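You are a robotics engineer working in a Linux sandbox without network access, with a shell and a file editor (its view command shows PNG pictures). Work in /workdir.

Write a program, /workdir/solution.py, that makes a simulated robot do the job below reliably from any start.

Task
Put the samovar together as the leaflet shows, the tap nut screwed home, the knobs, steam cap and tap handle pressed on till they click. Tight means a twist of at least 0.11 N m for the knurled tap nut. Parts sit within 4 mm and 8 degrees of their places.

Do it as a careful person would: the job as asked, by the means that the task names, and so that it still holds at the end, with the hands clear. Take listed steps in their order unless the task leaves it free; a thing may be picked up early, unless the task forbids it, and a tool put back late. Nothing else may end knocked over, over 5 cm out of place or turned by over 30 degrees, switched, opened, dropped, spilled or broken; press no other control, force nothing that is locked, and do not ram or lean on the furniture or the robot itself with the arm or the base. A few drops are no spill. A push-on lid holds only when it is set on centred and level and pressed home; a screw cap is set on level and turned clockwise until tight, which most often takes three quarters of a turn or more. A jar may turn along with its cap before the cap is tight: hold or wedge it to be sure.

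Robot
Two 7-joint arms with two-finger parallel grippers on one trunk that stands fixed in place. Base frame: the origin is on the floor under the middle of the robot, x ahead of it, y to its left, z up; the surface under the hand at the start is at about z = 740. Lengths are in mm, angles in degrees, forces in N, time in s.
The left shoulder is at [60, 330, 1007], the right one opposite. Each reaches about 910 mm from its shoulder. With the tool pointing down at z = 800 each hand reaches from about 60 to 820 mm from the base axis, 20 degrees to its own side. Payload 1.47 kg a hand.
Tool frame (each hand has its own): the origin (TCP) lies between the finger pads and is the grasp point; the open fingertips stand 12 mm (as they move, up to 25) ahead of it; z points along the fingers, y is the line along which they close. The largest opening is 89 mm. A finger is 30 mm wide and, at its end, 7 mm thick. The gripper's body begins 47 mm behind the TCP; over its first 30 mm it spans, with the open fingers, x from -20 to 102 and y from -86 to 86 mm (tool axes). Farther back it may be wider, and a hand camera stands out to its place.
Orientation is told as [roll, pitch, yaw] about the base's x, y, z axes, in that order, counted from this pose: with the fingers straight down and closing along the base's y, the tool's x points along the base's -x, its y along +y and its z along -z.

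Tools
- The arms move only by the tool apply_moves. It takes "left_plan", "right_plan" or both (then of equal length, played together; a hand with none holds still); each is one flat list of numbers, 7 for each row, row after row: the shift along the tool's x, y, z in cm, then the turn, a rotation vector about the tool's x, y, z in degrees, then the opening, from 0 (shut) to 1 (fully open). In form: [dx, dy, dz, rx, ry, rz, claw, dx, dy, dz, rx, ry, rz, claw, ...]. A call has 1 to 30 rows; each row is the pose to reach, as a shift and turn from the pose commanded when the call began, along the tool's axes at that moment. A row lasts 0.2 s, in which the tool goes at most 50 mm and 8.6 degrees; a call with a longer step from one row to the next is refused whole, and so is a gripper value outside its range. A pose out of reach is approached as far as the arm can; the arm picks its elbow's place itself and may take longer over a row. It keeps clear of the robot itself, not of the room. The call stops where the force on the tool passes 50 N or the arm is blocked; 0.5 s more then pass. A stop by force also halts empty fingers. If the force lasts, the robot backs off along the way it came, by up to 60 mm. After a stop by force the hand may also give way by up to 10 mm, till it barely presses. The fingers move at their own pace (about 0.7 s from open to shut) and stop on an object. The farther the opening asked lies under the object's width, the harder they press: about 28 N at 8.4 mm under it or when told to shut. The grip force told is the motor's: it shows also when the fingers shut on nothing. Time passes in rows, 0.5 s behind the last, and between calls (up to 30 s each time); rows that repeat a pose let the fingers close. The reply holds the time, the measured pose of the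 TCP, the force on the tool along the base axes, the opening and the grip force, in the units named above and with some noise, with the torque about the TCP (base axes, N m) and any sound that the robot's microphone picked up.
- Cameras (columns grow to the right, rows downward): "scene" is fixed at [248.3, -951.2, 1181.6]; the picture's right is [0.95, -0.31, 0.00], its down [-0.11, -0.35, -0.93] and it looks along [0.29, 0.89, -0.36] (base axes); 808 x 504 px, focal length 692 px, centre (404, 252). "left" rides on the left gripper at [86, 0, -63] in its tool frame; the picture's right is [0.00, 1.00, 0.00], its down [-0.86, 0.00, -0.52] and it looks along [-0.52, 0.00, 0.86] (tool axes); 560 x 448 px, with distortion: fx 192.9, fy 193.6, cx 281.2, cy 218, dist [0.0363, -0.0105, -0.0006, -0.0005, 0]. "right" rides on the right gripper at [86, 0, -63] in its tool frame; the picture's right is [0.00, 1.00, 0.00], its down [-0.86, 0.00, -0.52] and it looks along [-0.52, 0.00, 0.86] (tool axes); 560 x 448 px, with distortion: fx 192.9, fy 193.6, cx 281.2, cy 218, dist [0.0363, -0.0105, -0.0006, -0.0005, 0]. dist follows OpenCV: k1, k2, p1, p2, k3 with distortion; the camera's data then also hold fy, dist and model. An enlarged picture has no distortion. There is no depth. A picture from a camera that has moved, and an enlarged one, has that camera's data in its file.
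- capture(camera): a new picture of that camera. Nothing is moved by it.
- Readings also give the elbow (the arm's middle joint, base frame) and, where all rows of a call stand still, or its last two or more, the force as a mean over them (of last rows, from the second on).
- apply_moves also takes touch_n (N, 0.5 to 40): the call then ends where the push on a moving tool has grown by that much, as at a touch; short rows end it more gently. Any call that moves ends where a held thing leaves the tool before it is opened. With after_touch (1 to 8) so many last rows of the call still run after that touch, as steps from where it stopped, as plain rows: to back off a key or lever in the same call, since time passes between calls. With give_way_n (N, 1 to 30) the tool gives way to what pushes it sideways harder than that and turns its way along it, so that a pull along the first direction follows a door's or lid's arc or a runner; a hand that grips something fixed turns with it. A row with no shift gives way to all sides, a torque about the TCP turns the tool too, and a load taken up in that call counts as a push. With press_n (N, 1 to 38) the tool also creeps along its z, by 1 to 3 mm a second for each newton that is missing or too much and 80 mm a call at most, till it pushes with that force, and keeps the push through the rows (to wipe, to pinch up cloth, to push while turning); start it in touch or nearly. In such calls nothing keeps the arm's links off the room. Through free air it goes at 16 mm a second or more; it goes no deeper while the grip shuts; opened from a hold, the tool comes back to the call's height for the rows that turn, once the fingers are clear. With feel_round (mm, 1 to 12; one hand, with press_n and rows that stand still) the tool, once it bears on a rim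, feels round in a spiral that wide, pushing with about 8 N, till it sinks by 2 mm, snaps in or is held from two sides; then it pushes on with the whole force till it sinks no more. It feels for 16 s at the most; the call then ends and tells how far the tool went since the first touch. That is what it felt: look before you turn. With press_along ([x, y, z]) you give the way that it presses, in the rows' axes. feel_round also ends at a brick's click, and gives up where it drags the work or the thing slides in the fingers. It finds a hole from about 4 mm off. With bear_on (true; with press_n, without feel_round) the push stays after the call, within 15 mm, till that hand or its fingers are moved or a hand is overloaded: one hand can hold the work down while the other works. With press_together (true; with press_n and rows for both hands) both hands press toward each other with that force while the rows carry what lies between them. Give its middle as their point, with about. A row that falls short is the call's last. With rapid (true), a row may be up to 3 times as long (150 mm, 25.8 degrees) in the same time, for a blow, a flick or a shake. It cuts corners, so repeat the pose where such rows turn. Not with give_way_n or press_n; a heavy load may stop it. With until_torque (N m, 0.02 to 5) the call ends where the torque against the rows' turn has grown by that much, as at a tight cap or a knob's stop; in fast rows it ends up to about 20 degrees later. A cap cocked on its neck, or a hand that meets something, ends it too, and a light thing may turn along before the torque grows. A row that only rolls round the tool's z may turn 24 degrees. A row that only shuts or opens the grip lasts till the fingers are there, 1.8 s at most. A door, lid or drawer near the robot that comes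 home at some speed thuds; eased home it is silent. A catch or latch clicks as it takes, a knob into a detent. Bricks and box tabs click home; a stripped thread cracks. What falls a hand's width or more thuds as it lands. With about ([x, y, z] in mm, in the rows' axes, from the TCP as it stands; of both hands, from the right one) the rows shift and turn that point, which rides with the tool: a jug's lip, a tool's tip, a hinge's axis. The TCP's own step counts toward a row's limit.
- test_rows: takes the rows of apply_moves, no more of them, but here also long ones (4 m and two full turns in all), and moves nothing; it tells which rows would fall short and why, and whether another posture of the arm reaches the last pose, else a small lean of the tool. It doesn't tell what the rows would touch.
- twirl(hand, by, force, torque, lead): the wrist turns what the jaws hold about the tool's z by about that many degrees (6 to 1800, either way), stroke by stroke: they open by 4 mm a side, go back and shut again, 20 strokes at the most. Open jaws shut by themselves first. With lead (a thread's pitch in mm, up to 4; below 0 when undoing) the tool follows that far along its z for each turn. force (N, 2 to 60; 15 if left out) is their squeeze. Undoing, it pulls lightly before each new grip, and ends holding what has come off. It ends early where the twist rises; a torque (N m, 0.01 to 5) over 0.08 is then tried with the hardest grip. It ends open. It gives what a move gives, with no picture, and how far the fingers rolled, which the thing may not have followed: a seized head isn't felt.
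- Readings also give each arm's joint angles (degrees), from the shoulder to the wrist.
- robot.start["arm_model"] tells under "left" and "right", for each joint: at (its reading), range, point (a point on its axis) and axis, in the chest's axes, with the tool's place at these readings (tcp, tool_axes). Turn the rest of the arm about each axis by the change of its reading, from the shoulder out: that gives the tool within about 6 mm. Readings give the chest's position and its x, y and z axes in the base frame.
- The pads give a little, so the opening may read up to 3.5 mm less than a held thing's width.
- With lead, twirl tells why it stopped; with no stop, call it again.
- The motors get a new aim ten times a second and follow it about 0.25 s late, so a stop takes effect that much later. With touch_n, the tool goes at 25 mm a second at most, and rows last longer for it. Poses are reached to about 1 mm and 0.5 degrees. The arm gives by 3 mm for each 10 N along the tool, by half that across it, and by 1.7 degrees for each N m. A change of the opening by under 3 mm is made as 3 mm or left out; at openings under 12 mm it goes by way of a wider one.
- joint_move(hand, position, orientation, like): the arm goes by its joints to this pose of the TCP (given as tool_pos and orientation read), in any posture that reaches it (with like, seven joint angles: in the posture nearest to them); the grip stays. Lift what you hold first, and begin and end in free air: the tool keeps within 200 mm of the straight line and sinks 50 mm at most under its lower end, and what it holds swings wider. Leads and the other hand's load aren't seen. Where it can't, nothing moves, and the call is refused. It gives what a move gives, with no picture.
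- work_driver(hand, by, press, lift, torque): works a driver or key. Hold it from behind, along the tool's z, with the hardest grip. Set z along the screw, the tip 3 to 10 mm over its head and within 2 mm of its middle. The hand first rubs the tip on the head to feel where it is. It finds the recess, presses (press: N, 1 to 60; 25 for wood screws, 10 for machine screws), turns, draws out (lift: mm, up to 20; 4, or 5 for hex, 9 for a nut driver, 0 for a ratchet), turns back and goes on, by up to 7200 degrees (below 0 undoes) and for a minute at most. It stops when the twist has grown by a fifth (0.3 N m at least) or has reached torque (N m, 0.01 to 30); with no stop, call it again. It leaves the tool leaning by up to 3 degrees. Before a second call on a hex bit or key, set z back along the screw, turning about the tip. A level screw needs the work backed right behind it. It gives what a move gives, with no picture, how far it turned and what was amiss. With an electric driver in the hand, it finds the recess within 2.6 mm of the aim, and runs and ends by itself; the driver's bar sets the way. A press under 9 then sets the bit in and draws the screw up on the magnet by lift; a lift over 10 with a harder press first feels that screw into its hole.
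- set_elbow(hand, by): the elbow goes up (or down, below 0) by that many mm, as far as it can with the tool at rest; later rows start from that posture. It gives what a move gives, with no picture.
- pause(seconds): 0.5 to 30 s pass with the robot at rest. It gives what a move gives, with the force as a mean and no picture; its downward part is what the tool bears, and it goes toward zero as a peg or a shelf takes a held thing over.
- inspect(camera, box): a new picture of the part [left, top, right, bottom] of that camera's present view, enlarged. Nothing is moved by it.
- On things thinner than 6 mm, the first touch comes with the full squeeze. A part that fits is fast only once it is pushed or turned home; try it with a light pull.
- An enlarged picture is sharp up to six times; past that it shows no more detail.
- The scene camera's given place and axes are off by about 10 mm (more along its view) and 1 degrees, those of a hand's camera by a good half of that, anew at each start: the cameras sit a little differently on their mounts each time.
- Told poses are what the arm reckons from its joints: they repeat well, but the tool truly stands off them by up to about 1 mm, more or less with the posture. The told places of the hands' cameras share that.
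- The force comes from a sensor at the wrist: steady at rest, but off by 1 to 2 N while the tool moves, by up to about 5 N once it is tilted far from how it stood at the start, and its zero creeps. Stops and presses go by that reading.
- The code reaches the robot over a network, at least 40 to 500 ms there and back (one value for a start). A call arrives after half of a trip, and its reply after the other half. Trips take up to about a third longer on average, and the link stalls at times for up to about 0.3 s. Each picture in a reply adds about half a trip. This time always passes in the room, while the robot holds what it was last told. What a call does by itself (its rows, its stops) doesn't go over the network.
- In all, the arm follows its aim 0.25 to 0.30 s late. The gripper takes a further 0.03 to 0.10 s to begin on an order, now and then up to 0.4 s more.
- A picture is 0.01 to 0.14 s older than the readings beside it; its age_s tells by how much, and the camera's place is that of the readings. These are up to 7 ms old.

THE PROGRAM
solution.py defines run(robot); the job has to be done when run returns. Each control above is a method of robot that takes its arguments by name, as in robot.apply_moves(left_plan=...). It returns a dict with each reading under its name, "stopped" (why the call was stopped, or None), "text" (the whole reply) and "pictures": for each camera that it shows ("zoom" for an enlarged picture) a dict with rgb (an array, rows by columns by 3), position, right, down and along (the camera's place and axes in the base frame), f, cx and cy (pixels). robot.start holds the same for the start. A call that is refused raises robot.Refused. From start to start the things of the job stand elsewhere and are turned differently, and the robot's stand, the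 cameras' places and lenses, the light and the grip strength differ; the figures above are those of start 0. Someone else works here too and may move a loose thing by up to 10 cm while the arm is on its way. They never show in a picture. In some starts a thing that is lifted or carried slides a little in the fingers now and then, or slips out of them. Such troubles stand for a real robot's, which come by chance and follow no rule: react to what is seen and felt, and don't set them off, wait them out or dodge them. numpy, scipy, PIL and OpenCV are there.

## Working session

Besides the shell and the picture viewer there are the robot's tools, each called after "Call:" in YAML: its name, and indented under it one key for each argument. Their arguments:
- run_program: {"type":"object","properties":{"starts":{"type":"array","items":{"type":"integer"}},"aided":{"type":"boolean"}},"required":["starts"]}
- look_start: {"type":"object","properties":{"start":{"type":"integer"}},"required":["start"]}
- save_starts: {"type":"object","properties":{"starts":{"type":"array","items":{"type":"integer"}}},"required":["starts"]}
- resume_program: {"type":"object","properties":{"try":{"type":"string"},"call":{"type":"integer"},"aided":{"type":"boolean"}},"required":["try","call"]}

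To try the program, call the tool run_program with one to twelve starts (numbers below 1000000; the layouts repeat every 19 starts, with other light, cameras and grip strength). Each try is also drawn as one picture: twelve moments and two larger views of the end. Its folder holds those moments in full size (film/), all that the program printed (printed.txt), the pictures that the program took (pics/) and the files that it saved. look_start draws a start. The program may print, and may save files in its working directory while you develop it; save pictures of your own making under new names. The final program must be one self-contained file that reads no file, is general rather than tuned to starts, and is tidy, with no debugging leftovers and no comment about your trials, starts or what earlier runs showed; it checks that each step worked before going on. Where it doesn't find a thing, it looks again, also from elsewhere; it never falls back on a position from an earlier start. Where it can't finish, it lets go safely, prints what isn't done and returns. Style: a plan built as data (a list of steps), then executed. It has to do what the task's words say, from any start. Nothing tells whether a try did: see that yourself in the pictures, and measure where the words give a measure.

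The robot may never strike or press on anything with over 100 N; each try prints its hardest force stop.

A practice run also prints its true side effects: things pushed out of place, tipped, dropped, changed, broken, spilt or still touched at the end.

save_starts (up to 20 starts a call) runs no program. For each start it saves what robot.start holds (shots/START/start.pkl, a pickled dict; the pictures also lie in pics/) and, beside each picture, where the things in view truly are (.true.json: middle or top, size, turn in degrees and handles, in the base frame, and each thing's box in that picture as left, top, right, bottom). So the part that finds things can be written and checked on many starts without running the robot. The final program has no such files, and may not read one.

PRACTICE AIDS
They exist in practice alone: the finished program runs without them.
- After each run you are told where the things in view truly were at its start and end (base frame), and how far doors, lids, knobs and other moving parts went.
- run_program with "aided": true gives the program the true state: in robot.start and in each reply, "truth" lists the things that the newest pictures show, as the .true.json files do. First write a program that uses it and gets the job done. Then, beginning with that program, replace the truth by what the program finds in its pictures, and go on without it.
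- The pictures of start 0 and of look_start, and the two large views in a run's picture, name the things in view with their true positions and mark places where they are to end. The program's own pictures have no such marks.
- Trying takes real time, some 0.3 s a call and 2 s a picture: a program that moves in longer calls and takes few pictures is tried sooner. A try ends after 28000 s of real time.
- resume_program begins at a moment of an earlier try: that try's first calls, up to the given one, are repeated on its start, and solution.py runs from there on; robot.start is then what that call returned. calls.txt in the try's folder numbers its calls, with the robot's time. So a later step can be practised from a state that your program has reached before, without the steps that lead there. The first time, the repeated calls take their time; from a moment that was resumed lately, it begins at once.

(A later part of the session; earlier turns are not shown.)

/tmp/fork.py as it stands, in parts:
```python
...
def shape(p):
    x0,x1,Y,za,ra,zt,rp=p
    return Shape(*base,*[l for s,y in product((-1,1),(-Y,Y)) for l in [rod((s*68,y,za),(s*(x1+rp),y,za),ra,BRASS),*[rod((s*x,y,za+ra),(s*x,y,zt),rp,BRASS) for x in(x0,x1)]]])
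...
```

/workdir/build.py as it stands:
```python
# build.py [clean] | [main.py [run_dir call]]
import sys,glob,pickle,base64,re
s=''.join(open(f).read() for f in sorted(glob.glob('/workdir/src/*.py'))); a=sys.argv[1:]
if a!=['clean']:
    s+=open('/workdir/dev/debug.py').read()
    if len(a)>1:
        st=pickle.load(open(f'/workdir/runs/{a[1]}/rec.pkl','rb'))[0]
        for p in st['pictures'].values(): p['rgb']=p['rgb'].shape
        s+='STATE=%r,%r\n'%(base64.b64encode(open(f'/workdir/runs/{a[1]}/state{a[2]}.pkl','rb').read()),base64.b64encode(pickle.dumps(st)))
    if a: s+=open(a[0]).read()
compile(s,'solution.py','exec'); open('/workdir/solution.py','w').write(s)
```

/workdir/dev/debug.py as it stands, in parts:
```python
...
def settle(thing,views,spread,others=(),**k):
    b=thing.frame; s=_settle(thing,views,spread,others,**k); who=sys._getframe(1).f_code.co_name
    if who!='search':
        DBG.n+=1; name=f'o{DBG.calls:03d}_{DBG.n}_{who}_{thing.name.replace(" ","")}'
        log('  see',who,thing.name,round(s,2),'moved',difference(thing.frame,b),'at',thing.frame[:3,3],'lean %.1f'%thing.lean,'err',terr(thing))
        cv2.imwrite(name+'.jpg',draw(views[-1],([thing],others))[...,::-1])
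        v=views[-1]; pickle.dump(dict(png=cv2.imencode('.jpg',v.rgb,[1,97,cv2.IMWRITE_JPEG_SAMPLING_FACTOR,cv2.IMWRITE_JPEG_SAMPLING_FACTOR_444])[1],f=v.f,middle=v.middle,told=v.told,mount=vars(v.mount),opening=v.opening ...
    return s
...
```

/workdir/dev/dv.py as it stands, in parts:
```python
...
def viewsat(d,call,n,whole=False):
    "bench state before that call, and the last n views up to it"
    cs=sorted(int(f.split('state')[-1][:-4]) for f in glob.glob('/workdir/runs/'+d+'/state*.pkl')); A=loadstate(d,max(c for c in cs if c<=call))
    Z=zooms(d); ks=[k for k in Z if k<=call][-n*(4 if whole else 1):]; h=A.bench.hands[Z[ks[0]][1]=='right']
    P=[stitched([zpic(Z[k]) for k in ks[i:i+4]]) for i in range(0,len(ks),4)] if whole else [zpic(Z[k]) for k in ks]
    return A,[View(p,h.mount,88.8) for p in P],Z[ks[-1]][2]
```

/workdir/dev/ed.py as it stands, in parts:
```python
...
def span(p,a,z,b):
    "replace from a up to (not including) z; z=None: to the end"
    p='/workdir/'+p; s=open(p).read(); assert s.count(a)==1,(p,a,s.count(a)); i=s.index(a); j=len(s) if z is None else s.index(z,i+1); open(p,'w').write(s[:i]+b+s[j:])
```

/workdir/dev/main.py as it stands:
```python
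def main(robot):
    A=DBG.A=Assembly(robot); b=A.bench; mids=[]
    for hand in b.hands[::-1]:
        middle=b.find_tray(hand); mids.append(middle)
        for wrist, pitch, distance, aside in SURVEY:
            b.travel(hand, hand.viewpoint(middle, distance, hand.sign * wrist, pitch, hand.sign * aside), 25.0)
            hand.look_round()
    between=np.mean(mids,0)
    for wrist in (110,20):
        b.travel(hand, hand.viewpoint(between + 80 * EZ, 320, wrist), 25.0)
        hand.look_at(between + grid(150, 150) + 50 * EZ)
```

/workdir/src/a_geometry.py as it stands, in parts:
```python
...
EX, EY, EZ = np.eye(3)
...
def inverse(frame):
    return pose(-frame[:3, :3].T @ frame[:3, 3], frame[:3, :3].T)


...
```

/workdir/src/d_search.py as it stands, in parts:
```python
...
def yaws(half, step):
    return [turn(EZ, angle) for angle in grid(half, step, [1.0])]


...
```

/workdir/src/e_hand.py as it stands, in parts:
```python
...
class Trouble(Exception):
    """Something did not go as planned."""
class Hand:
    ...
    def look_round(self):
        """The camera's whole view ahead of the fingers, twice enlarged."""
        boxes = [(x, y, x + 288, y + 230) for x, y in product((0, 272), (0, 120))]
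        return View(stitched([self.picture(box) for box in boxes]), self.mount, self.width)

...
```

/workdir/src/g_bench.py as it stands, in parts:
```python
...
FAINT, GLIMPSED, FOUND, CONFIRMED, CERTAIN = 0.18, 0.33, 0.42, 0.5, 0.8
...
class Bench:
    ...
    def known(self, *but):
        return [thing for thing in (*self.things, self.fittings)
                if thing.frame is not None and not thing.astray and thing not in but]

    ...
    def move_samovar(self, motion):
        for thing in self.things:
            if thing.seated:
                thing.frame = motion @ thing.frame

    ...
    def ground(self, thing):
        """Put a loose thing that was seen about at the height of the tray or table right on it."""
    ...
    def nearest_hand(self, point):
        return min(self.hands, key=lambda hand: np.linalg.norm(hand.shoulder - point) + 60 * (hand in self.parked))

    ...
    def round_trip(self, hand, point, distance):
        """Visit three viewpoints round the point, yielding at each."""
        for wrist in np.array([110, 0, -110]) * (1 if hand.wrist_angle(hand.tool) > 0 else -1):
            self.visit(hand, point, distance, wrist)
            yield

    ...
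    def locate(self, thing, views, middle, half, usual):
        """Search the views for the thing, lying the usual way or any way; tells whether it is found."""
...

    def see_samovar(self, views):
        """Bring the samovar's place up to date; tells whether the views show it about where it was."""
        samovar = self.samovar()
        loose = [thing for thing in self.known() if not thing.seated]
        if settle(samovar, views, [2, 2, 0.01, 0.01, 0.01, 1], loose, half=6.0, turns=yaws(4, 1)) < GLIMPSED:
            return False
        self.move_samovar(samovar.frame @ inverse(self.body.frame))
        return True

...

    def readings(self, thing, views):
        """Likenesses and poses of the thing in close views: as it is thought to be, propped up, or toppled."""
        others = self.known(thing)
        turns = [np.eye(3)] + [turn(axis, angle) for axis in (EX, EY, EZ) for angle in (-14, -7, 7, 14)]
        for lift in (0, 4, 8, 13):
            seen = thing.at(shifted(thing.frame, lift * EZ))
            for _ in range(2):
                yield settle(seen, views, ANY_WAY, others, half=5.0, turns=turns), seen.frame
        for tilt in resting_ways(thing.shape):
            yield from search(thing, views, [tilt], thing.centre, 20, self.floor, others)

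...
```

```bash
cd /workdir && export OMP_NUM_THREADS=1; python3 - <<'E'
exec(open('dev/ed.py').read())
span('src/g_bench.py','    def see_samovar(self, views):','    def readings(','''    def see_samovar(self, views, least=GLIMPSED):
        """Bring the samovar's place up to date; tells whether the views show it about where it was."""
        samovar, spread = self.samovar(), [2, 2, 0.01, 0.01, 0.01, 1]
        loose = [thing for thing in self.known() if not thing.seated]
        if samovar.frame is None or settle(samovar, views, spread, loose, half=6.0, turns=yaws(4, 1)) < least:
            return False
        self.move_samovar(samovar.frame @ inverse(self.body.frame))
        return True

    def locate_samovar(self, views, middle):
        """Search the views for the samovar round a point; tells whether it is found."""
        samovar = self.samovar()
        if not self.locate(samovar, views, middle, 160, usual=True):
            return False
        self.ground(samovar)
        self.move_samovar(samovar.frame @ inverse(self.body.frame))
        return True

    def find_body(self):
        """Find the samovar between the trays, and measure it and its lid's turn in views that hold all of it."""
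        between = np.mean([tray[:3, 3] for tray in self.trays], axis=0) + 60 * EX
        middle = between if self.body.frame is None else self.body.frame[:3, 3]
        hand, views = self.nearest_hand(middle), []
        for _ in self.round_trip(hand, middle + self.samovar().shape.centre, 330):
            views.append(hand.look_round())
            if len(views) > 1 and (self.see_samovar(views, CONFIRMED) or self.locate_samovar(views, middle)):
                for lid in (thing for thing in self.things if thing.seated and thing.name == "lid"):
                    settle(lid, views, [1, 1, 0.01, 0.01, 0.01, 3], self.known(lid), half=1.0, turns=yaws(40, 2))
                return
        raise Trouble("the samovar's body is not to be seen")

''')
E
cat > /tmp/t2.py <<'E'
exec(open('/workdir/dev/dv.py').read())
for c,n in eval(sys.argv[1]):
    A,V,T=viewsat('019_start76',c,n,True); b=A.bench; t0=time.time(); print(c,b.see_samovar(V,CONFIRMED),b.body.frame[:3,3],round(time.time()-t0))
E
python3 /tmp/t2.py "(723,2),(906,2),(1001,2)"; (timeout 520 python3 dev/plantest.py 0 1 2 3 4 5 6 7 8 9 > /tmp/p1.txt 2>&1 &  timeout 520 python3 dev/plantest.py 10 11 12 13 14 15 16 17 18 > /tmp/p2.txt 2>&1; wait); cat /tmp/p1.txt /tmp/p2.txt | cut -c1-260; cat dev/debug.py | head -60 | cut -c1-200
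```

```text
723 True [561.02 -17.1  740.  ] 2
906 True [562.44 -16.28 740.  ] 2
1001 True [562.59 -16.93 740.  ] 2
0 20s [560. -16.] 88 >132 >19 knob:l9(-10,-10)
1 29s [433. -37.] 172 >115 grip:r11(-18,-18) >177 knob:l8(18,18)
2 11s [490.  87.] 172 >49 >135
3 6s [563.  23.] 175 >138 >21 >72
4 19s [451. -99.] 179 >42 grip:l7(0,0) grip:l8(18,18)
5 9s [463. 100.] 176 tap nut:l8(18,18) >183 >154
6 28s [451. -45.] -172 >65 grip:r9(-10,-10)
7 5s [528. -35.] 168 >115
8 41s [469.  -8.] 3 tap handle:r8(0,0) >154 >23 knob:r8(10,10)
9 8s [458.  26.] 102 >164 >49
10 13s [626.  53.] -180 >95 >145 >154 basket:l8(10,10) >179 teapot lid:r7(18,18)
11 16s [604. -73.] 84 >207 >96 >165 grip:r7(18,18)
12 5s [582.  -6.] -172 >143
13 88s [409.  83.] -8 tap nut:r8(-10,-10) tap handle:r8(0,0) >138 >18
14 188s [719.  64.] 179 >135 >141 grip:l7(18,18) >182 >148 basket:l10(18,18) steam cap:r8(18,18) >252 click knob:l(-10) knob:r10(-25,-25) click knob:r(18) teapot:l8(18,18) >95 strainer:l10(25,25) >227 teapot lid:l8(25,25)
15 62s [464.  -1.] -179 >96 >97 grip:l9(10,10) >179
16 39s [403.  74.] 6 tap handle:r8(0,0) >137 >20 >108
17 5s [516.  83.] -93 tap handle:r7(-35,60) >184
18 32s [470. -28.] -178 >157 >149 knob:l12(10,10)


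# ======== development wrapper (not part of the final program)
import pickle, time, sys, base64, traceback
np.set_printoptions(suppress=True, precision=2, linewidth=200)
class DBG: rec=[]; calls=0; t0=time.time(); f=None; n=0; truth=None; A=None; t=0
def log(*a):
    if DBG.f is None: DBG.f=open('log.txt','w')
    print(f'[{DBG.calls} {DBG.t:.0f}s r{time.time()-DBG.t0:.0f}]',*a,file=DBG.f,flush=True)
TN={'copper drip bowl':'drip bowl','tap cone':'tap cone','wooden handle grip':'grip','copper fire tube':'fire tube','charcoal basket':'basket','samovar lid':'lid','samovar crown':'crown','china teapot
class Spy:
    def __init__(s,r): s.r=r; s.start=r.start; s.Refused=r.Refused
    def __getattr__(s,n):
        def f(**k):
            r=getattr(s.r,n)(**k); DBG.calls+=1; DBG.t=r.get('t',DBG.t)
            if r.get('truth'): DBG.truth=r['truth']
            DBG.rec.append((DBG.calls,n,k,{a:b for a,b in r.items() if a!='pictures'}))
            if n not in('inspect','capture'):
                h='left' if 'left_plan' in k or k.get('hand')=='left' else 'right'
                ex=[l for l in r['text'].split('\n') if not l.startswith(('left_','right_','chest','t:')) and 'joints allow' not in l]
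                o={a:(b if np.isscalar(b) else '.') for a,b in k.items() if not a.endswith('_plan')}
                if h+'_tool_pos' in r: log('   ',h[0],len(k.get(h+'_plan',[]))//7,o or '',r[h+'_tool_pos'],r[h+'_orientation'],'F',r[h+'_contact_force'],'Tz',r[h+'_wrist_torque'][2],'w',r[h+'_gripper_
                else: log('   ',n,'|'.join(ex))
            return r
        return f
def draw(view,things,gamma=.7):
    im=(255*(view.rgb/255.)**gamma).astype('u1')
    for t in things[0]:
        P,n,o=view.edges_of(t,things[1])
        for q,oo in zip(view.pixels(P),o): cv2.circle(im,(int(q[0]*16),int(q[1]*16)),14,(0,255,0) if oo else (255,0,255),-1,cv2.LINE_AA,4)
    return im
def terr(t):
    c=t.centre if t.name!='body' else carry(t.frame,[0,-54,75])
    L=[(c-q['centre'],q['tilt'],q['yaw']) for q in DBG.truth or [] if TN.get(q['name'])==t.name]
    return min(L,key=lambda e:np.linalg.norm(e[0]),default='')
_settle=settle
def settle(thing,views,spread,others=(),**k):
    b=thing.frame; s=_settle(thing,views,spread,others,**k); who=sys._getframe(1).f_code.co_name
    if who!='search':
        DBG.n+=1; name=f'o{DBG.calls:03d}_{DBG.n}_{who}_{thing.name.replace(" ","")}'
        log('  see',who,thing.name,round(s,2),'moved',difference(thing.frame,b),'at',thing.frame[:3,3],'lean %.1f'%thing.lean,'err',terr(thing))
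        cv2.imwrite(name+'.jpg',draw(views[-1],([thing],others))[...,::-1])
        v=views[-1]; pickle.dump(dict(png=cv2.imencode('.jpg',v.rgb,[1,97,cv2.IMWRITE_JPEG_SAMPLING_FACTOR,cv2.IMWRITE_JPEG_SAMPLING_FACTOR_444])[1],f=v.f,middle=v.middle,told=v.told,mount=vars(v.moun
    return s
_search=search
def search(thing,*a):
    r=_search(thing,*a); log('  search',thing.name,np.array([x[0] for x in r[:4]]),*((r[0][1][:3,3],'lean %.0f'%thing.at(r[0][1]).lean,terr(thing.at(r[0][1]))) if r else ())); return r
_pt=plan_transfer
def plan_transfer(bench,thing,*a,**k):
    return _pt(bench,thing,*a,**k)
def snapshot(tag):
    b=DBG.A.bench
    S=dict(things=[(t.frame,t.seated,t.astray) for t in b.things+[b.fittings]],bench={k:v for k,v in vars(b).items() if k not in('things','hands','body','parked','fittings')},parked=[h.side for h in b
       hands=[dict(mount=vars(h.mount),opening=h.opening,reply={k:v for k,v in h.reply.items() if k not in('pictures','truth')}) for h in b.hands])
    pickle.dump(S,open(f'state{DBG.calls}.pkl','wb')); log('== state',tag)
def restore(robot,path,start):
    S=pickle.loads(base64.b64decode(path)); st=pickle.loads(base64.b64decode(start))
    for p in st['pictures'].values(): p['rgb']=np.zeros(p['rgb'],'u1')
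    robot.start=st; A=DBG.A=Assembly(robot); b=A.bench; DBG.calls=S['calls']
    for t,s in zip(b.things+[b.fittings],S['things']): t.frame,t.seated,t.astray=s
```

```bash
cd /workdir && python3 build.py && rm -rf src_v4 && cp -r src src_v4 && df -h /workdir | tail -1 && du -sh runs
```

```text
/dev/vda        252G  7.1G   75G   9% /
5.5G	runs
```

Call:
run_program:
  starts: [95,96,97,99,101,103,105,106,108,109,111,113]
  aided: true

```text
start 95: the program ran to its end; ended at 2565 s after 1062 calls; force stops 0; side effects: none; picture: runs/020_start95/film.png
truly, at the start (base frame, mm): samovar body middle [562.0, 39.0, 815.0], turned 178.0 degrees; copper drip bowl middle [542.0, -230.0, 757.0], turned -90.0 degrees; tap cone middle [509.0, -292.0, 767.0], turned 15.0 degrees; wooden handle grip middle [401.0, -180.0, 755.0], turned -120.0 degrees; wooden handle grip middle [415.0, -235.0, 754.0], turned -90.0 degrees; copper fire tube middle [557.0, 254.0, 814.0], turned -29.0 degrees; charcoal basket middle [635.0, -355.0, 782.0], turned 36.0 degrees; samovar lid middle [447.0, 395.0, 759.0], turned -91.0 degrees; samovar crown middle [406.0, 245.0, 765.0], turned -117.0 degrees; china teapot middle [623.0, 400.0, 779.0], turned 7.0 degrees; tea strainer middle [629.0, -274.0, 766.0], turned -177.0 degrees; china teapot lid middle [395.0, -329.0, 759.0], turned 94.0 degrees; knurled tap nut middle [477.0, -230.0, 750.0], turned -115.0 degrees; tap handle middle [483.0, -336.0, 751.0], turned 119.0 degrees; black lid knob middle [336.0, -327.0, 751.0], turned 75.0 degrees; black lid knob middle [427.0, -397.0, 755.0], turned 29.0 degrees
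truly, at the end (base frame, mm): samovar body middle [508.0, 42.0, 815.0], turned -179.0 degrees; copper drip bowl middle [506.0, 131.0, 760.0], turned -45.0 degrees; tap cone middle [507.0, 106.0, 829.0], turned 44.0 degrees; wooden handle grip middle [612.0, -13.0, 870.0], turned -180.0 degrees; wooden handle grip middle [405.0, -11.0, 870.0], turned 0.0 degrees; copper fire tube middle [509.0, -12.0, 862.0], turned -38.0 degrees; charcoal basket middle [695.0, -335.0, 758.0], turned 168.0 degrees; samovar lid middle [447.0, 395.0, 759.0], turned -91.0 degrees; samovar crown middle [406.0, 245.0, 765.0], turned -117.0 degrees; china teapot middle [623.0, 400.0, 779.0], turned 7.0 degrees; tea strainer middle [533.0, -209.0, 766.0], turned -161.0 degrees; china teapot lid middle [395.0, -329.0, 759.0], turned 94.0 degrees; knurled tap nut middle [507.0, 106.0, 826.0], turned -70.0 degrees; tap handle middle [507.0, 106.0, 863.0], turned 180.0 degrees; black lid knob middle [336.0, -327.0, 751.0], turned 75.0 degrees; black lid knob middle [427.0, -397.0, 755.0], turned 29.0 degrees
Trouble: the drip bowl slipped out of the fingers
Trouble: the tap handle slipped out of the fingers
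Trouble: the left hand was stopped in row 1 (left hand): the force on the tool changed by as much as was asked; the commanded pose now lies on the row's line, as far along as the tool got
Trouble: the left hand was stopped in row 2 (left hand): the held thing left the tool; the commanded pose is now the measured one
Trouble: the fire tube slipped out of the fingers
Trouble: the fire tube slipped out of the fingers
Trouble: the basket slipped out of the fingers
Trouble: no hand can take the basket to its place
Trouble: no hand can take the basket to its place
Trouble: no hand can take the basket to its place
Trouble: no hand can take the basket to its place
Trouble: no hand can take the basket to its place
Trouble: no hand can take the basket to its place
Trouble: no hand can take the basket to its place
Trouble: no hand can take the basket to its place
Trouble: no hand can take the basket to its place
Trouble: no hand can take the basket to its place
Trouble: no hand can take the basket to its place
Given up: no hand can take the basket to its place.  Not done: basket, lid, steam cap, knob, knob, crown, teapot, strainer, teapot lid.

start 96: the program ran to its end; ended at 1440 s after 707 calls; force stops 0; side effects: none; picture: runs/020_start96/film.png
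truly, at the start (base frame, mm): samovar body middle [380.0, -29.0, 815.0], turned -98.0 degrees; copper drip bowl middle [442.0, -280.0, 757.0], turned -90.0 degrees; tap cone middle [346.0, -335.0, 767.0], turned -47.0 degrees; wooden handle grip middle [245.0, -462.0, 749.0], turned 171.0 degrees; wooden handle grip middle [425.0, -350.0, 753.0], turned 85.0 degrees; copper fire tube middle [529.0, 204.0, 814.0], turned -87.0 degrees; charcoal basket middle [487.0, -213.0, 782.0], turned 88.0 degrees; samovar lid middle [365.0, 336.0, 759.0], turned -87.0 degrees; samovar crown middle [401.0, 203.0, 765.0], turned 137.0 degrees; china teapot middle [512.0, 333.0, 779.0], turned -87.0 degrees; tea strainer middle [505.0, -320.0, 766.0], turned -90.0 degrees; china teapot lid middle [516.0, -392.0, 759.0], turned 79.0 degrees; knurled tap nut middle [338.0, -407.0, 750.0], turned -149.0 degrees; tap handle middle [410.0, -423.0, 751.0], turned -11.0 degrees; black lid knob middle [250.0, -278.0, 751.0], turned -16.0 degrees; black lid knob middle [306.0, -329.0, 755.0], turned -53.0 degrees
truly, at the end (base frame, mm): samovar body middle [380.0, -29.0, 815.0], turned -98.0 degrees; copper drip bowl middle [291.0, -16.0, 759.0], turned -52.0 degrees; tap cone middle [315.0, -19.0, 829.0], turned 2.0 degrees; wooden handle grip middle [417.0, -140.0, 870.0], turned -98.0 degrees; wooden handle grip middle [448.0, 66.0, 870.0], turned 81.0 degrees; copper fire tube middle [433.0, -36.0, 862.0], turned -121.0 degrees; charcoal basket middle [432.0, -36.0, 908.0], turned 111.0 degrees; samovar lid middle [432.0, -35.0, 899.0], turned -96.0 degrees; samovar crown middle [434.0, -37.0, 941.0], turned 116.0 degrees; china teapot middle [435.0, -37.0, 987.0], turned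 -98.0 degrees; tea strainer middle [434.0, -36.0, 1008.0], turned -54.0 degrees; china teapot lid middle [434.0, -36.0, 1039.0], turned 131.0 degrees; knurled tap nut middle [316.0, -19.0, 826.0], turned -92.0 degrees; tap handle middle [315.0, -19.0, 863.0], turned 82.0 degrees; black lid knob middle [427.0, -87.0, 908.0], turned -71.0 degrees; copper steam cap middle [383.0, -30.0, 904.0], turned -54.0 degrees
Trouble: the drip bowl slipped out of the fingers
Trouble: the tap handle slipped out of the fingers
Trouble: the fingers missed the grip, or took more than that
Trouble: no hand can take the tap handle to its place
Trouble: the teapot is no longer where it was
The samovar is put together.

start 97: the program ran to its end; ended at 598 s after 350 calls; force stops 0; side effects: none; picture: runs/020_start97/film.png
truly, at the start (base frame, mm): samovar body middle [437.0, 95.0, 815.0], turned -98.0 degrees; copper drip bowl middle [492.0, -180.0, 757.0], turned -90.0 degrees; tap cone middle [384.0, -251.0, 767.0], turned -170.0 degrees; wooden handle grip middle [264.0, -162.0, 749.0], turned 24.0 degrees; wooden handle grip middle [365.0, -185.0, 754.0], turned -90.0 degrees; copper fire tube middle [569.0, 302.0, 814.0], turned -89.0 degrees; charcoal basket middle [516.0, -116.0, 782.0], turned -157.0 degrees; samovar lid middle [410.0, 440.0, 759.0], turned -89.0 degrees; samovar crown middle [448.0, 300.0, 765.0], turned 7.0 degrees; china teapot middle [557.0, 431.0, 779.0], turned -89.0 degrees; tea strainer middle [555.0, -220.0, 766.0], turned -90.0 degrees; china teapot lid middle [527.0, -310.0, 759.0], turned 150.0 degrees; knurled tap nut middle [353.0, -326.0, 750.0], turned 34.0 degrees; tap handle middle [420.0, -355.0, 752.0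], turned 24.0 degrees; black lid knob middle [417.0, -136.0, 755.0], turned 156.0 degrees; black lid knob middle [417.0, -241.0, 755.0], turned -19.0 degrees
truly, at the end (base frame, mm): samovar body middle [437.0, 95.0, 815.0], turned -98.0 degrees; copper drip bowl middle [349.0, 107.0, 760.0], turned -98.0 degrees; tap cone middle [373.0, 104.0, 829.0], turned -136.0 degrees; wooden handle grip middle [264.0, -162.0, 749.0], turned 24.0 degrees; wooden handle grip middle [365.0, -185.0, 754.0], turned -90.0 degrees; copper fire tube middle [569.0, 302.0, 814.0], turned -89.0 degrees; charcoal basket middle [516.0, -116.0, 782.0], turned -157.0 degrees; samovar lid middle [410.0, 440.0, 759.0], turned -89.0 degrees; samovar crown middle [448.0, 300.0, 765.0], turned 7.0 degrees; china teapot middle [557.0, 431.0, 779.0], turned -89.0 degrees; tea strainer middle [555.0, -220.0, 766.0], turned -90.0 degrees; china teapot lid middle [527.0, -310.0, 759.0], turned 150.0 degrees; knurled tap nut middle [373.0, 104.0, 826.0], turned 91.0 degrees; tap handle middle [377.0, -30.0, 762.0], turned 90.0 degrees; black lid knob middle [417.0, -136.0, 755.0], turned 156.0 degrees; black lid knob middle [417.0, -241.0, 755.0], turned -19.0 degrees
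Trouble: the right hand fell short of its aim
Trouble: the right hand fell short of its aim
Trouble: the right hand fell short of its aim
Trouble: the right hand fell short of its aim
Trouble: the right hand fell short of its aim
Trouble: the right hand fell short of its aim
Trouble: the right hand fell short of its aim
Trouble: the right hand fell short of its aim
Trouble: the right hand fell short of its aim
Trouble: the right hand fell short of its aim
Trouble: the right hand fell short of its aim
Trouble: the right hand fell short of its aim
Given up: the right hand fell short of its aim.  Not done: tap handle, grip, grip, fire tube, basket, lid, steam cap, knob, knob, crown, teapot, strainer, teapot lid.
Trouble: the right hand fell short of its aim
Trouble: the right hand fell short of its aim
Trouble: the right hand fell short of its aim
Trouble: the right hand fell short of its aim
Trouble: the right hand fell short of its aim
Trouble: the right hand fell short of its aim
Trouble: the right hand fell short of its aim
Trouble: the right hand fell short of its aim
Trouble: the right hand fell short of its aim
Trouble: the right hand fell short of its aim
Trouble: the right hand fell short of its aim
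Trouble: the right hand fell short of its aim

start 99: the program ran to its end; ended at 1153 s after 525 calls; force stops 0; side effects: none; picture: runs/020_start99/film.png
truly, at the start (base frame, mm): samovar body middle [397.0, -98.0, 815.0], turned -91.0 degrees; copper drip bowl middle [435.0, -341.0, 757.0], turned 92.0 degrees; tap cone middle [429.0, -485.0, 767.0], turned -2.0 degrees; wooden handle grip middle [284.0, -403.0, 753.0], turned 6.0 degrees; wooden handle grip middle [284.0, -315.0, 753.0], turned 134.0 degrees; copper fire tube middle [462.0, 136.0, 814.0], turned -22.0 degrees; charcoal basket middle [505.0, -285.0, 782.0], turned -90.0 degrees; samovar lid middle [369.0, 291.0, 759.0], turned -94.0 degrees; samovar crown middle [359.0, 156.0, 765.0], turned -94.0 degrees; china teapot middle [515.0, 270.0, 779.0], turned -94.0 degrees; tea strainer middle [525.0, -361.0, 766.0], turned -25.0 degrees; china teapot lid middle [505.0, -460.0, 759.0], turned -90.0 degrees; knurled tap nut middle [317.0, -496.0, 750.0], turned -33.0 degrees; tap handle middle [333.0, -420.0, 751.0], turned 114.0 degrees; black lid knob middle [380.0, -280.0, 755.0], turned -90.0 degrees; black lid knob middle [372.0, -347.0, 755.0], turned -17.0 degrees
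truly, at the end (base frame, mm): samovar body middle [396.0, -97.0, 815.0], turned -91.0 degrees; copper drip bowl middle [306.0, -96.0, 759.0], turned -151.0 degrees; tap cone middle [331.0, -97.0, 829.0], turned 75.0 degrees; wooden handle grip middle [447.0, -202.0, 870.0], turned 89.0 degrees; wooden handle grip middle [451.0, 6.0, 870.0], turned 89.0 degrees; copper fire tube middle [449.0, -98.0, 862.0], turned -43.0 degrees; charcoal basket middle [448.0, -98.0, 908.0], turned -67.0 degrees; samovar lid middle [448.0, -97.0, 899.0], turned -89.0 degrees; samovar crown middle [448.0, -98.0, 941.0], turned -123.0 degrees; china teapot middle [448.0, -99.0, 987.0], turned -91.0 degrees; tea strainer middle [448.0, -99.0, 1008.0], turned 4.0 degrees; china teapot lid middle [447.0, -98.0, 1039.0], turned -47.0 degrees; knurled tap nut middle [331.0, -97.0, 826.0], turned 33.0 degrees; tap handle middle [331.0, -97.0, 863.0], turned -90.0 degrees; black lid knob middle [447.0, -45.0, 908.0], turned -67.0 degrees; black lid knob middle [449.0, -149.0, 908.0], turned -43.0 degrees
The samovar is put together.

start 101: the program ran to its end; ended at 936 s after 507 calls; force stops 0; side effects: none; picture: runs/020_start101/film.png
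truly, at the start (base frame, mm): samovar body middle [398.0, -53.0, 815.0], turned -82.0 degrees; copper drip bowl middle [443.0, -334.0, 757.0], turned -93.0 degrees; tap cone middle [430.0, -496.0, 767.0], turned -161.0 degrees; wooden handle grip middle [319.0, -276.0, 754.0], turned -93.0 degrees; wooden handle grip middle [316.0, -350.0, 753.0], turned 76.0 degrees; copper fire tube middle [424.0, 160.0, 814.0], turned -1.0 degrees; charcoal basket middle [534.0, -300.0, 782.0], turned 51.0 degrees; samovar lid middle [334.0, 288.0, 759.0], turned -89.0 degrees; samovar crown middle [312.0, 142.0, 765.0], turned -156.0 degrees; china teapot middle [504.0, 241.0, 779.0], turned 0.0 degrees; tea strainer middle [503.0, -377.0, 766.0], turned -93.0 degrees; china teapot lid middle [517.0, -495.0, 759.0], turned -9.0 degrees; knurled tap nut middle [503.0, -436.0, 750.0], turned 178.0 degrees; tap handle middle [398.0, -448.0, 751.0], turned 20.0 degrees; black lid knob middle [267.0, -479.0, 755.0], turned 125.0 degrees; black lid knob middle [387.0, -359.0, 755.0], turned -174.0 degrees
truly, at the end (base frame, mm): samovar body middle [398.0, -53.0, 815.0], turned -82.0 degrees; copper drip bowl middle [310.0, -64.0, 759.0], turned 71.0 degrees; tap cone middle [334.0, -62.0, 829.0], turned -87.0 degrees; wooden handle grip middle [438.0, 58.0, 870.0], turned -82.0 degrees; wooden handle grip middle [468.0, -148.0, 870.0], turned 99.0 degrees; copper fire tube middle [451.0, -44.0, 862.0], turned -16.0 degrees; charcoal basket middle [451.0, -45.0, 908.0], turned 77.0 degrees; samovar lid middle [452.0, -45.0, 899.0], turned -89.0 degrees; samovar crown middle [452.0, -44.0, 941.0], turned 179.0 degrees; china teapot middle [452.0, -44.0, 987.0], turned -83.0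 degrees; tea strainer middle [454.0, -43.0, 1008.0], turned -52.0 degrees; china teapot lid middle [454.0, -43.0, 1039.0], turned 44.0 degrees; knurled tap nut middle [334.0, -62.0, 826.0], turned -111.0 degrees; tap handle middle [334.0, -62.0, 863.0], turned 96.0 degrees; black lid knob middle [453.0, -97.0, 908.0], turned 145.0 degrees; black lid knob middle [451.0, 7.0, 908.0], turned -127.0 degrees
Trouble: the lid is not seen to sit straight
The samovar is put together.

start 103: the program ran to its end; ended at 644 s after 409 calls; force stops 0; side effects: samovar cock on the floor; samovar bowl on the floor; picture: runs/020_start103/film.png
truly, at the start (base frame, mm): samovar body middle [523.0, -5.0, 815.0], turned 93.0 degrees; copper drip bowl middle [592.0, -280.0, 757.0], turned -90.0 degrees; tap cone middle [542.0, -454.0, 767.0], turned 75.0 degrees; wooden handle grip middle [465.0, -230.0, 754.0], turned -90.0 degrees; wooden handle grip middle [464.0, -314.0, 753.0], turned 36.0 degrees; copper fire tube middle [612.0, 195.0, 814.0], turned -123.0 degrees; charcoal basket middle [655.0, -235.0, 782.0], turned -90.0 degrees; samovar lid middle [497.0, 335.0, 759.0], turned -93.0 degrees; samovar crown middle [468.0, 184.0, 765.0], turned -55.0 degrees; china teapot middle [643.0, 316.0, 779.0], turned -93.0 degrees; tea strainer middle [451.0, -403.0, 766.0], turned -74.0 degrees; china teapot lid middle [655.0, -410.0, 759.0], turned -90.0 degrees; knurled tap nut middle [580.0, -341.0, 750.0], turned -3.0 degrees; tap handle middle [583.0, -446.0, 751.0], turned -89.0 degrees; black lid knob middle [399.0, -317.0, 751.0], turned -79.0 degrees; black lid knob middle [535.0, -322.0, 755.0], turned -133.0 degrees
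truly, at the end (base frame, mm): samovar body middle [523.0, -5.0, 815.0], turned 93.0 degrees; copper drip bowl middle [424.0, -20.0, 13.0], turned -174.0 degrees; tap cone middle [325.0, 0.0, 7.0], turned 91.0 degrees; wooden handle grip middle [465.0, -230.0, 754.0], turned -90.0 degrees; wooden handle grip middle [464.0, -314.0, 753.0], turned 36.0 degrees; copper fire tube middle [612.0, 195.0, 814.0], turned -123.0 degrees; charcoal basket middle [655.0, -235.0, 782.0], turned -90.0 degrees; samovar lid middle [497.0, 335.0, 759.0], turned -93.0 degrees; samovar crown middle [468.0, 184.0, 765.0], turned -55.0 degrees; china teapot middle [643.0, 316.0, 779.0], turned -93.0 degrees; tea strainer middle [451.0, -403.0, 766.0], turned -74.0 degrees; china teapot lid middle [655.0, -410.0, 759.0], turned -90.0 degrees; knurled tap nut middle [352.0, -14.0, 746.0], turned 44.0 degrees; tap handle middle [583.0, -446.0, 751.0], turned -89.0 degrees; black lid knob middle [399.0, -317.0, 751.0], turned -79.0 degrees; black lid knob middle [535.0, -322.0, 755.0], turned -133.0 degrees
Trouble: the fingers missed the tap nut
Trouble: the fingers missed the tap nut
Trouble: the fingers missed the tap nut
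Trouble: the fingers missed the tap nut
Trouble: the fingers missed the tap nut
Trouble: the fingers missed the tap nut
Trouble: the fingers missed the tap nut
Trouble: the fingers missed the tap nut
Trouble: the fingers missed the tap nut
Trouble: the fingers missed the tap nut
Trouble: the fingers missed the tap nut
Trouble: the fingers missed the tap nut
Given up: the fingers missed the tap nut.  Not done: tap nut, tap handle, grip, grip, fire tube, basket, lid, steam cap, knob, knob, crown, teapot, strainer, teapot lid.

start 105: the program ran to its end; ended at 912 s after 494 calls; force stops 0; side effects: none; picture: runs/020_start105/film.png
truly, at the start (base frame, mm): samovar body middle [572.0, 53.0, 815.0], turned -90.0 degrees; copper drip bowl middle [492.0, -230.0, 757.0], turned -90.0 degrees; tap cone middle [397.0, -287.0, 767.0], turned 3.0 degrees; wooden handle grip middle [350.0, -211.0, 753.0], turned 150.0 degrees; wooden handle grip middle [355.0, -341.0, 753.0], turned -64.0 degrees; copper fire tube middle [510.0, 249.0, 814.0], turned -19.0 degrees; charcoal basket middle [555.0, -185.0, 782.0], turned -90.0 degrees; samovar lid middle [416.0, 427.0, 759.0], turned 85.0 degrees; samovar crown middle [350.0, 280.0, 765.0], turned -74.0 degrees; china teapot middle [550.0, 388.0, 779.0], turned -94.0 degrees; tea strainer middle [555.0, -270.0, 766.0], turned -90.0 degrees; china teapot lid middle [555.0, -360.0, 759.0], turned -90.0 degrees; knurled tap nut middle [345.0, -395.0, 750.0], turned -65.0 degrees; tap handle middle [428.0, -319.0, 751.0], turned -73.0 degrees; black lid knob middle [430.0, -180.0, 755.0], turned -90.0 degrees; black lid knob middle [474.0, -326.0, 755.0], turned -148.0 degrees
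truly, at the end (base frame, mm): samovar body middle [572.0, 53.0, 815.0], turned -90.0 degrees; copper drip bowl middle [482.0, 53.0, 759.0], turned 75.0 degrees; tap cone middle [507.0, 52.0, 829.0], turned 37.0 degrees; wooden handle grip middle [627.0, 158.0, 870.0], turned 91.0 degrees; wooden handle grip middle [626.0, -51.0, 870.0], turned -90.0 degrees; copper fire tube middle [626.0, 53.0, 862.0], turned -29.0 degrees; charcoal basket middle [626.0, 54.0, 908.0], turned -68.0 degrees; samovar lid middle [626.0, 52.0, 899.0], turned -90.0 degrees; samovar crown middle [627.0, 53.0, 941.0], turned -91.0 degrees; china teapot middle [628.0, 51.0, 987.0], turned -90.0 degrees; tea strainer middle [627.0, 51.0, 1008.0], turned -60.0 degrees; china teapot lid middle [627.0, 51.0, 1039.0], turned -58.0 degrees; knurled tap nut middle [508.0, 53.0, 826.0], turned -17.0 degrees; tap handle middle [507.0, 52.0, 863.0], turned 90.0 degrees; black lid knob middle [626.0, 104.0, 908.0], turned -50.0 degrees; black lid knob middle [626.0, 0.0, 908.0], turned -120.0 degrees
The samovar is put together.

start 106: the program ran to its end; ended at 1548 s after 674 calls; force stops 0; side effects: none; picture: runs/020_start106/film.png
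truly, at the start (base frame, mm): samovar body middle [610.0, -19.0, 815.0], turned 174.0 degrees; copper drip bowl middle [592.0, -280.0, 757.0], turned -90.0 degrees; tap cone middle [471.0, -454.0, 767.0], turned 119.0 degrees; wooden handle grip middle [465.0, -230.0, 754.0], turned -90.0 degrees; wooden handle grip middle [465.0, -285.0, 754.0], turned -90.0 degrees; copper fire tube middle [610.0, 196.0, 814.0], turned -59.0 degrees; charcoal basket middle [657.0, -257.0, 782.0], turned 72.0 degrees; samovar lid middle [498.0, 340.0, 759.0], turned -90.0 degrees; samovar crown middle [449.0, 183.0, 765.0], turned 3.0 degrees; china teapot middle [665.0, 340.0, 779.0], turned -32.0 degrees; tea strainer middle [655.0, -320.0, 766.0], turned -90.0 degrees; china teapot lid middle [655.0, -410.0, 759.0], turned -90.0 degrees; knurled tap nut middle [461.0, -324.0, 750.0], turned 47.0 degrees; tap handle middle [536.0, -337.0, 751.0], turned 139.0 degrees; black lid knob middle [387.0, -328.0, 751.0], turned 141.0 degrees; black lid knob middle [579.0, -356.0, 755.0], turned 12.0 degrees
truly, at the end (base frame, mm): samovar body middle [610.0, -19.0, 815.0], turned 174.0 degrees; copper drip bowl middle [619.0, 70.0, 759.0], turned -32.0 degrees; wooden handle grip middle [707.0, -84.0, 870.0], turned 175.0 degrees; wooden handle grip middle [500.0, -60.0, 870.0], turned -6.0 degrees; copper fire tube middle [604.0, -72.0, 862.0], turned -82.0 degrees; charcoal basket middle [604.0, -73.0, 908.0], turned 82.0 degrees; samovar lid middle [604.0, -71.0, 899.0], turned 175.0 degrees; samovar crown middle [604.0, -72.0, 941.0], turned -18.0 degrees; china teapot middle [604.0, -72.0, 987.0], turned 174.0 degrees; tea strainer middle [604.0, -72.0, 1008.0], turned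 -60.0 degrees; china teapot lid middle [604.0, -72.0, 1039.0], turned -61.0 degrees; knurled tap nut middle [616.0, 45.0, 826.0], turned 77.0 degrees; tap handle middle [616.0, 46.0, 863.0], turned 174.0 degrees; black lid knob middle [552.0, -67.0, 908.0], turned 155.0 degrees; black lid knob middle [655.0, -76.0, 908.0], turned 49.0 degrees; copper steam cap middle [608.0, -22.0, 904.0], turned -12.0 degrees
Trouble: the tap handle slipped out of the fingers
Trouble: the grip slipped out of the fingers
Trouble: the fingers have a poor hold on the lid
Trouble: the lid slipped out of the fingers
The samovar is put together.

start 108: the program ran to its end; ended at 1037 s after 471 calls; force stops 0; side effects: none; picture: runs/020_start108/film.png
truly, at the start (base frame, mm): samovar body middle [462.0, 75.0, 815.0], turned 82.0 degrees; copper drip bowl middle [488.0, -175.0, 757.0], turned -90.0 degrees; tap cone middle [482.0, -283.0, 767.0], turned 9.0 degrees; wooden handle grip middle [321.0, -273.0, 753.0], turned -6.0 degrees; wooden handle grip middle [393.0, -282.0, 753.0], turned 5.0 degrees; copper fire tube middle [565.0, 308.0, 814.0], turned -175.0 degrees; charcoal basket middle [569.0, -141.0, 782.0], turned 146.0 degrees; samovar lid middle [399.0, 417.0, 759.0], turned -87.0 degrees; samovar crown middle [365.0, 282.0, 765.0], turned 168.0 degrees; china teapot middle [576.0, 396.0, 779.0], turned 3.0 degrees; tea strainer middle [551.0, -215.0, 766.0], turned -90.0 degrees; china teapot lid middle [552.0, -305.0, 759.0], turned -90.0 degrees; knurled tap nut middle [348.0, -342.0, 750.0], turned -123.0 degrees; tap handle middle [343.0, -200.0, 751.0], turned 40.0 degrees; black lid knob middle [320.0, -123.0, 755.0], turned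 72.0 degrees; black lid knob middle [466.0, -319.0, 755.0], turned 15.0 degrees
truly, at the end (base frame, mm): samovar body middle [463.0, 75.0, 815.0], turned 82.0 degrees; copper drip bowl middle [552.0, 64.0, 759.0], turned -68.0 degrees; tap cone middle [527.0, 67.0, 829.0], turned 48.0 degrees; wooden handle grip middle [424.0, 186.0, 870.0], turned 83.0 degrees; wooden handle grip middle [395.0, -21.0, 870.0], turned 82.0 degrees; copper fire tube middle [410.0, 82.0, 862.0], turned 151.0 degrees; charcoal basket middle [410.0, 82.0, 908.0], turned -178.0 degrees; samovar lid middle [411.0, 83.0, 899.0], turned 82.0 degrees; samovar crown middle [410.0, 83.0, 941.0], turned 159.0 degrees; china teapot middle [410.0, 83.0, 987.0], turned 82.0 degrees; tea strainer middle [410.0, 84.0, 1008.0], turned -54.0 degrees; china teapot lid middle [410.0, 84.0, 1039.0], turned -37.0 degrees; knurled tap nut middle [527.0, 67.0, 826.0], turned -47.0 degrees; tap handle middle [527.0, 67.0, 863.0], turned 82.0 degrees; black lid knob middle [404.0, 32.0, 908.0], turned 137.0 degrees; black lid knob middle [418.0, 135.0, 908.0], turned 38.0 degrees
The samovar is put together.

start 109: the program ran to its end; ended at 1679 s after 787 calls; force stops 0; side effects: none; picture: runs/020_start109/film.png
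truly, at the start (base frame, mm): samovar body middle [665.0, 65.0, 815.0], turned -91.0 degrees; copper drip bowl middle [642.0, -230.0, 757.0], turned -90.0 degrees; tap cone middle [574.0, -235.0, 767.0], turned 107.0 degrees; wooden handle grip middle [439.0, -358.0, 749.0], turned 10.0 degrees; wooden handle grip middle [515.0, -235.0, 754.0], turned -90.0 degrees; copper fire tube middle [694.0, 258.0, 814.0], turned -95.0 degrees; charcoal basket middle [738.0, -183.0, 782.0], turned 163.0 degrees; samovar lid middle [555.0, 428.0, 759.0], turned 174.0 degrees; samovar crown middle [584.0, 263.0, 765.0], turned -84.0 degrees; china teapot middle [692.0, 431.0, 779.0], turned 82.0 degrees; tea strainer middle [705.0, -270.0, 766.0], turned -90.0 degrees; china teapot lid middle [691.0, -389.0, 759.0], turned 22.0 degrees; knurled tap nut middle [570.0, -280.0, 750.0], turned 170.0 degrees; tap handle middle [651.0, -322.0, 751.0], turned -101.0 degrees; black lid knob middle [484.0, -322.0, 755.0], turned 94.0 degrees; black lid knob middle [616.0, -331.0, 755.0], turned -165.0 degrees
truly, at the end (base frame, mm): samovar body middle [665.0, 64.0, 815.0], turned -91.0 degrees; copper drip bowl middle [576.0, 65.0, 759.0], turned -61.0 degrees; tap cone middle [600.0, 66.0, 829.0], turned 132.0 degrees; wooden handle grip middle [717.0, -41.0, 870.0], turned 89.0 degrees; wooden handle grip middle [721.0, 168.0, 870.0], turned -91.0 degrees; copper fire tube middle [719.0, 63.0, 862.0], turned -111.0 degrees; charcoal basket middle [719.0, 63.0, 908.0], turned -175.0 degrees; samovar lid middle [719.0, 63.0, 899.0], turned -90.0 degrees; samovar crown middle [719.0, 63.0, 941.0], turned -97.0 degrees; china teapot middle [720.0, 63.0, 987.0], turned -92.0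 degrees; tea strainer middle [721.0, 62.0, 1008.0], turned -73.0 degrees; china teapot lid middle [721.0, 62.0, 1039.0], turned 66.0 degrees; knurled tap nut middle [601.0, 65.0, 826.0], turned -156.0 degrees; tap handle middle [600.0, 66.0, 863.0], turned -91.0 degrees; black lid knob middle [720.0, 11.0, 908.0], turned 153.0 degrees; black lid knob middle [719.0, 115.0, 908.0], turned 158.0 degrees
Trouble: the tap handle slipped out of the fingers
Trouble: the steam cap is no longer where it was
Trouble: the strainer slipped out of the fingers
The samovar is put together.

start 111: the program ran to its end; ended at 1115 s after 488 calls; force stops 0; side effects: none; picture: runs/020_start111/film.png
truly, at the start (base frame, mm): samovar body middle [457.0, 80.0, 815.0], turned 96.0 degrees; copper drip bowl middle [473.0, -172.0, 757.0], turned 132.0 degrees; tap cone middle [407.0, -208.0, 767.0], turned 80.0 degrees; wooden handle grip middle [342.0, -104.0, 753.0], turned 115.0 degrees; wooden handle grip middle [337.0, -222.0, 753.0], turned -102.0 degrees; copper fire tube middle [491.0, 300.0, 814.0], turned -20.0 degrees; charcoal basket middle [585.0, -116.0, 782.0], turned -61.0 degrees; samovar lid middle [400.0, 443.0, 759.0], turned -89.0 degrees; samovar crown middle [403.0, 308.0, 765.0], turned -89.0 degrees; china teapot middle [547.0, 437.0, 779.0], turned -89.0 degrees; tea strainer middle [555.0, -220.0, 766.0], turned -90.0 degrees; china teapot lid middle [561.0, -298.0, 759.0], turned 96.0 degrees; knurled tap nut middle [492.0, -253.0, 750.0], turned -144.0 degrees; tap handle middle [445.0, -335.0, 751.0], turned -106.0 degrees; black lid knob middle [289.0, -308.0, 751.0], turned -148.0 degrees; black lid knob middle [350.0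, -306.0, 755.0], turned -30.0 degrees
truly, at the end (base frame, mm): samovar body middle [458.0, 80.0, 815.0], turned 96.0 degrees; copper drip bowl middle [547.0, 90.0, 759.0], turned 155.0 degrees; tap cone middle [521.0, 87.0, 829.0], turned 114.0 degrees; wooden handle grip middle [417.0, -30.0, 870.0], turned 96.0 degrees; wooden handle grip middle [394.0, 177.0, 870.0], turned -84.0 degrees; copper fire tube middle [404.0, 74.0, 862.0], turned -51.0 degrees; charcoal basket middle [403.0, 74.0, 908.0], turned -42.0 degrees; samovar lid middle [405.0, 74.0, 899.0], turned 96.0 degrees; samovar crown middle [404.0, 74.0, 941.0], turned -125.0 degrees; china teapot middle [405.0, 75.0, 987.0], turned 97.0 degrees; tea strainer middle [406.0, 74.0, 1008.0], turned -53.0 degrees; china teapot lid middle [407.0, 74.0, 1039.0], turned 147.0 degrees; knurled tap nut middle [522.0, 87.0, 826.0], turned -111.0 degrees; tap handle middle [521.0, 87.0, 863.0], turned -83.0 degrees; black lid knob middle [399.0, 125.0, 908.0], turned -66.0 degrees; black lid knob middle [411.0, 22.0, 908.0], turned 65.0 degrees
The samovar is put together.

start 113: the program ran to its end; ended at 1180 s after 533 calls; force stops 0; side effects: none; picture: runs/020_start113/film.png
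truly, at the start (base frame, mm): samovar body middle [416.0, -30.0, 815.0], turned -88.0 degrees; copper drip bowl middle [411.0, -291.0, 757.0], turned -2.0 degrees; tap cone middle [404.0, -449.0, 767.0], turned -136.0 degrees; wooden handle grip middle [315.0, -230.0, 754.0], turned -90.0 degrees; wooden handle grip middle [315.0, -285.0, 754.0], turned -90.0 degrees; copper fire tube middle [530.0, 189.0, 814.0], turned -94.0 degrees; charcoal basket middle [505.0, -235.0, 782.0], turned -90.0 degrees; samovar lid middle [353.0, 334.0, 759.0], turned -91.0 degrees; samovar crown middle [338.0, 183.0, 765.0], turned 45.0 degrees; china teapot middle [522.0, 345.0, 779.0], turned 145.0 degrees; tea strainer middle [505.0, -320.0, 766.0], turned -90.0 degrees; china teapot lid middle [505.0, -410.0, 759.0], turned -90.0 degrees; knurled tap nut middle [367.0, -355.0, 750.0], turned -112.0 degrees; tap handle middle [447.0, -381.0, 751.0], turned -113.0 degrees; black lid knob middle [245.0, -263.0, 751.0], turned -11.0 degrees; black lid knob middle [316.0, -406.0, 755.0], turned -143.0 degrees
truly, at the end (base frame, mm): samovar body middle [416.0, -29.0, 815.0], turned -89.0 degrees; copper drip bowl middle [326.0, -31.0, 759.0], turned 42.0 degrees; tap cone middle [351.0, -31.0, 829.0], turned -70.0 degrees; wooden handle grip middle [469.0, 76.0, 870.0], turned -89.0 degrees; wooden handle grip middle [473.0, -132.0, 870.0], turned -89.0 degrees; copper fire tube middle [469.0, -29.0, 862.0], turned -120.0 degrees; charcoal basket middle [469.0, -29.0, 908.0], turned -67.0 degrees; samovar lid middle [470.0, -29.0, 899.0], turned -88.0 degrees; samovar crown middle [470.0, -29.0, 941.0], turned 19.0 degrees; china teapot middle [471.0, -30.0, 987.0], turned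 -88.0 degrees; tea strainer middle [472.0, -29.0, 1008.0], turned -63.0 degrees; china teapot lid middle [472.0, -29.0, 1039.0], turned -44.0 degrees; knurled tap nut middle [351.0, -31.0, 826.0], turned -67.0 degrees; tap handle middle [351.0, -31.0, 863.0], turned 92.0 degrees; black lid knob middle [468.0, 23.0, 908.0], turned 19.0 degrees; black lid knob middle [472.0, -81.0, 908.0], turned -151.0 degrees
Trouble: the tap nut is no longer where it was
The samovar is put together.
```

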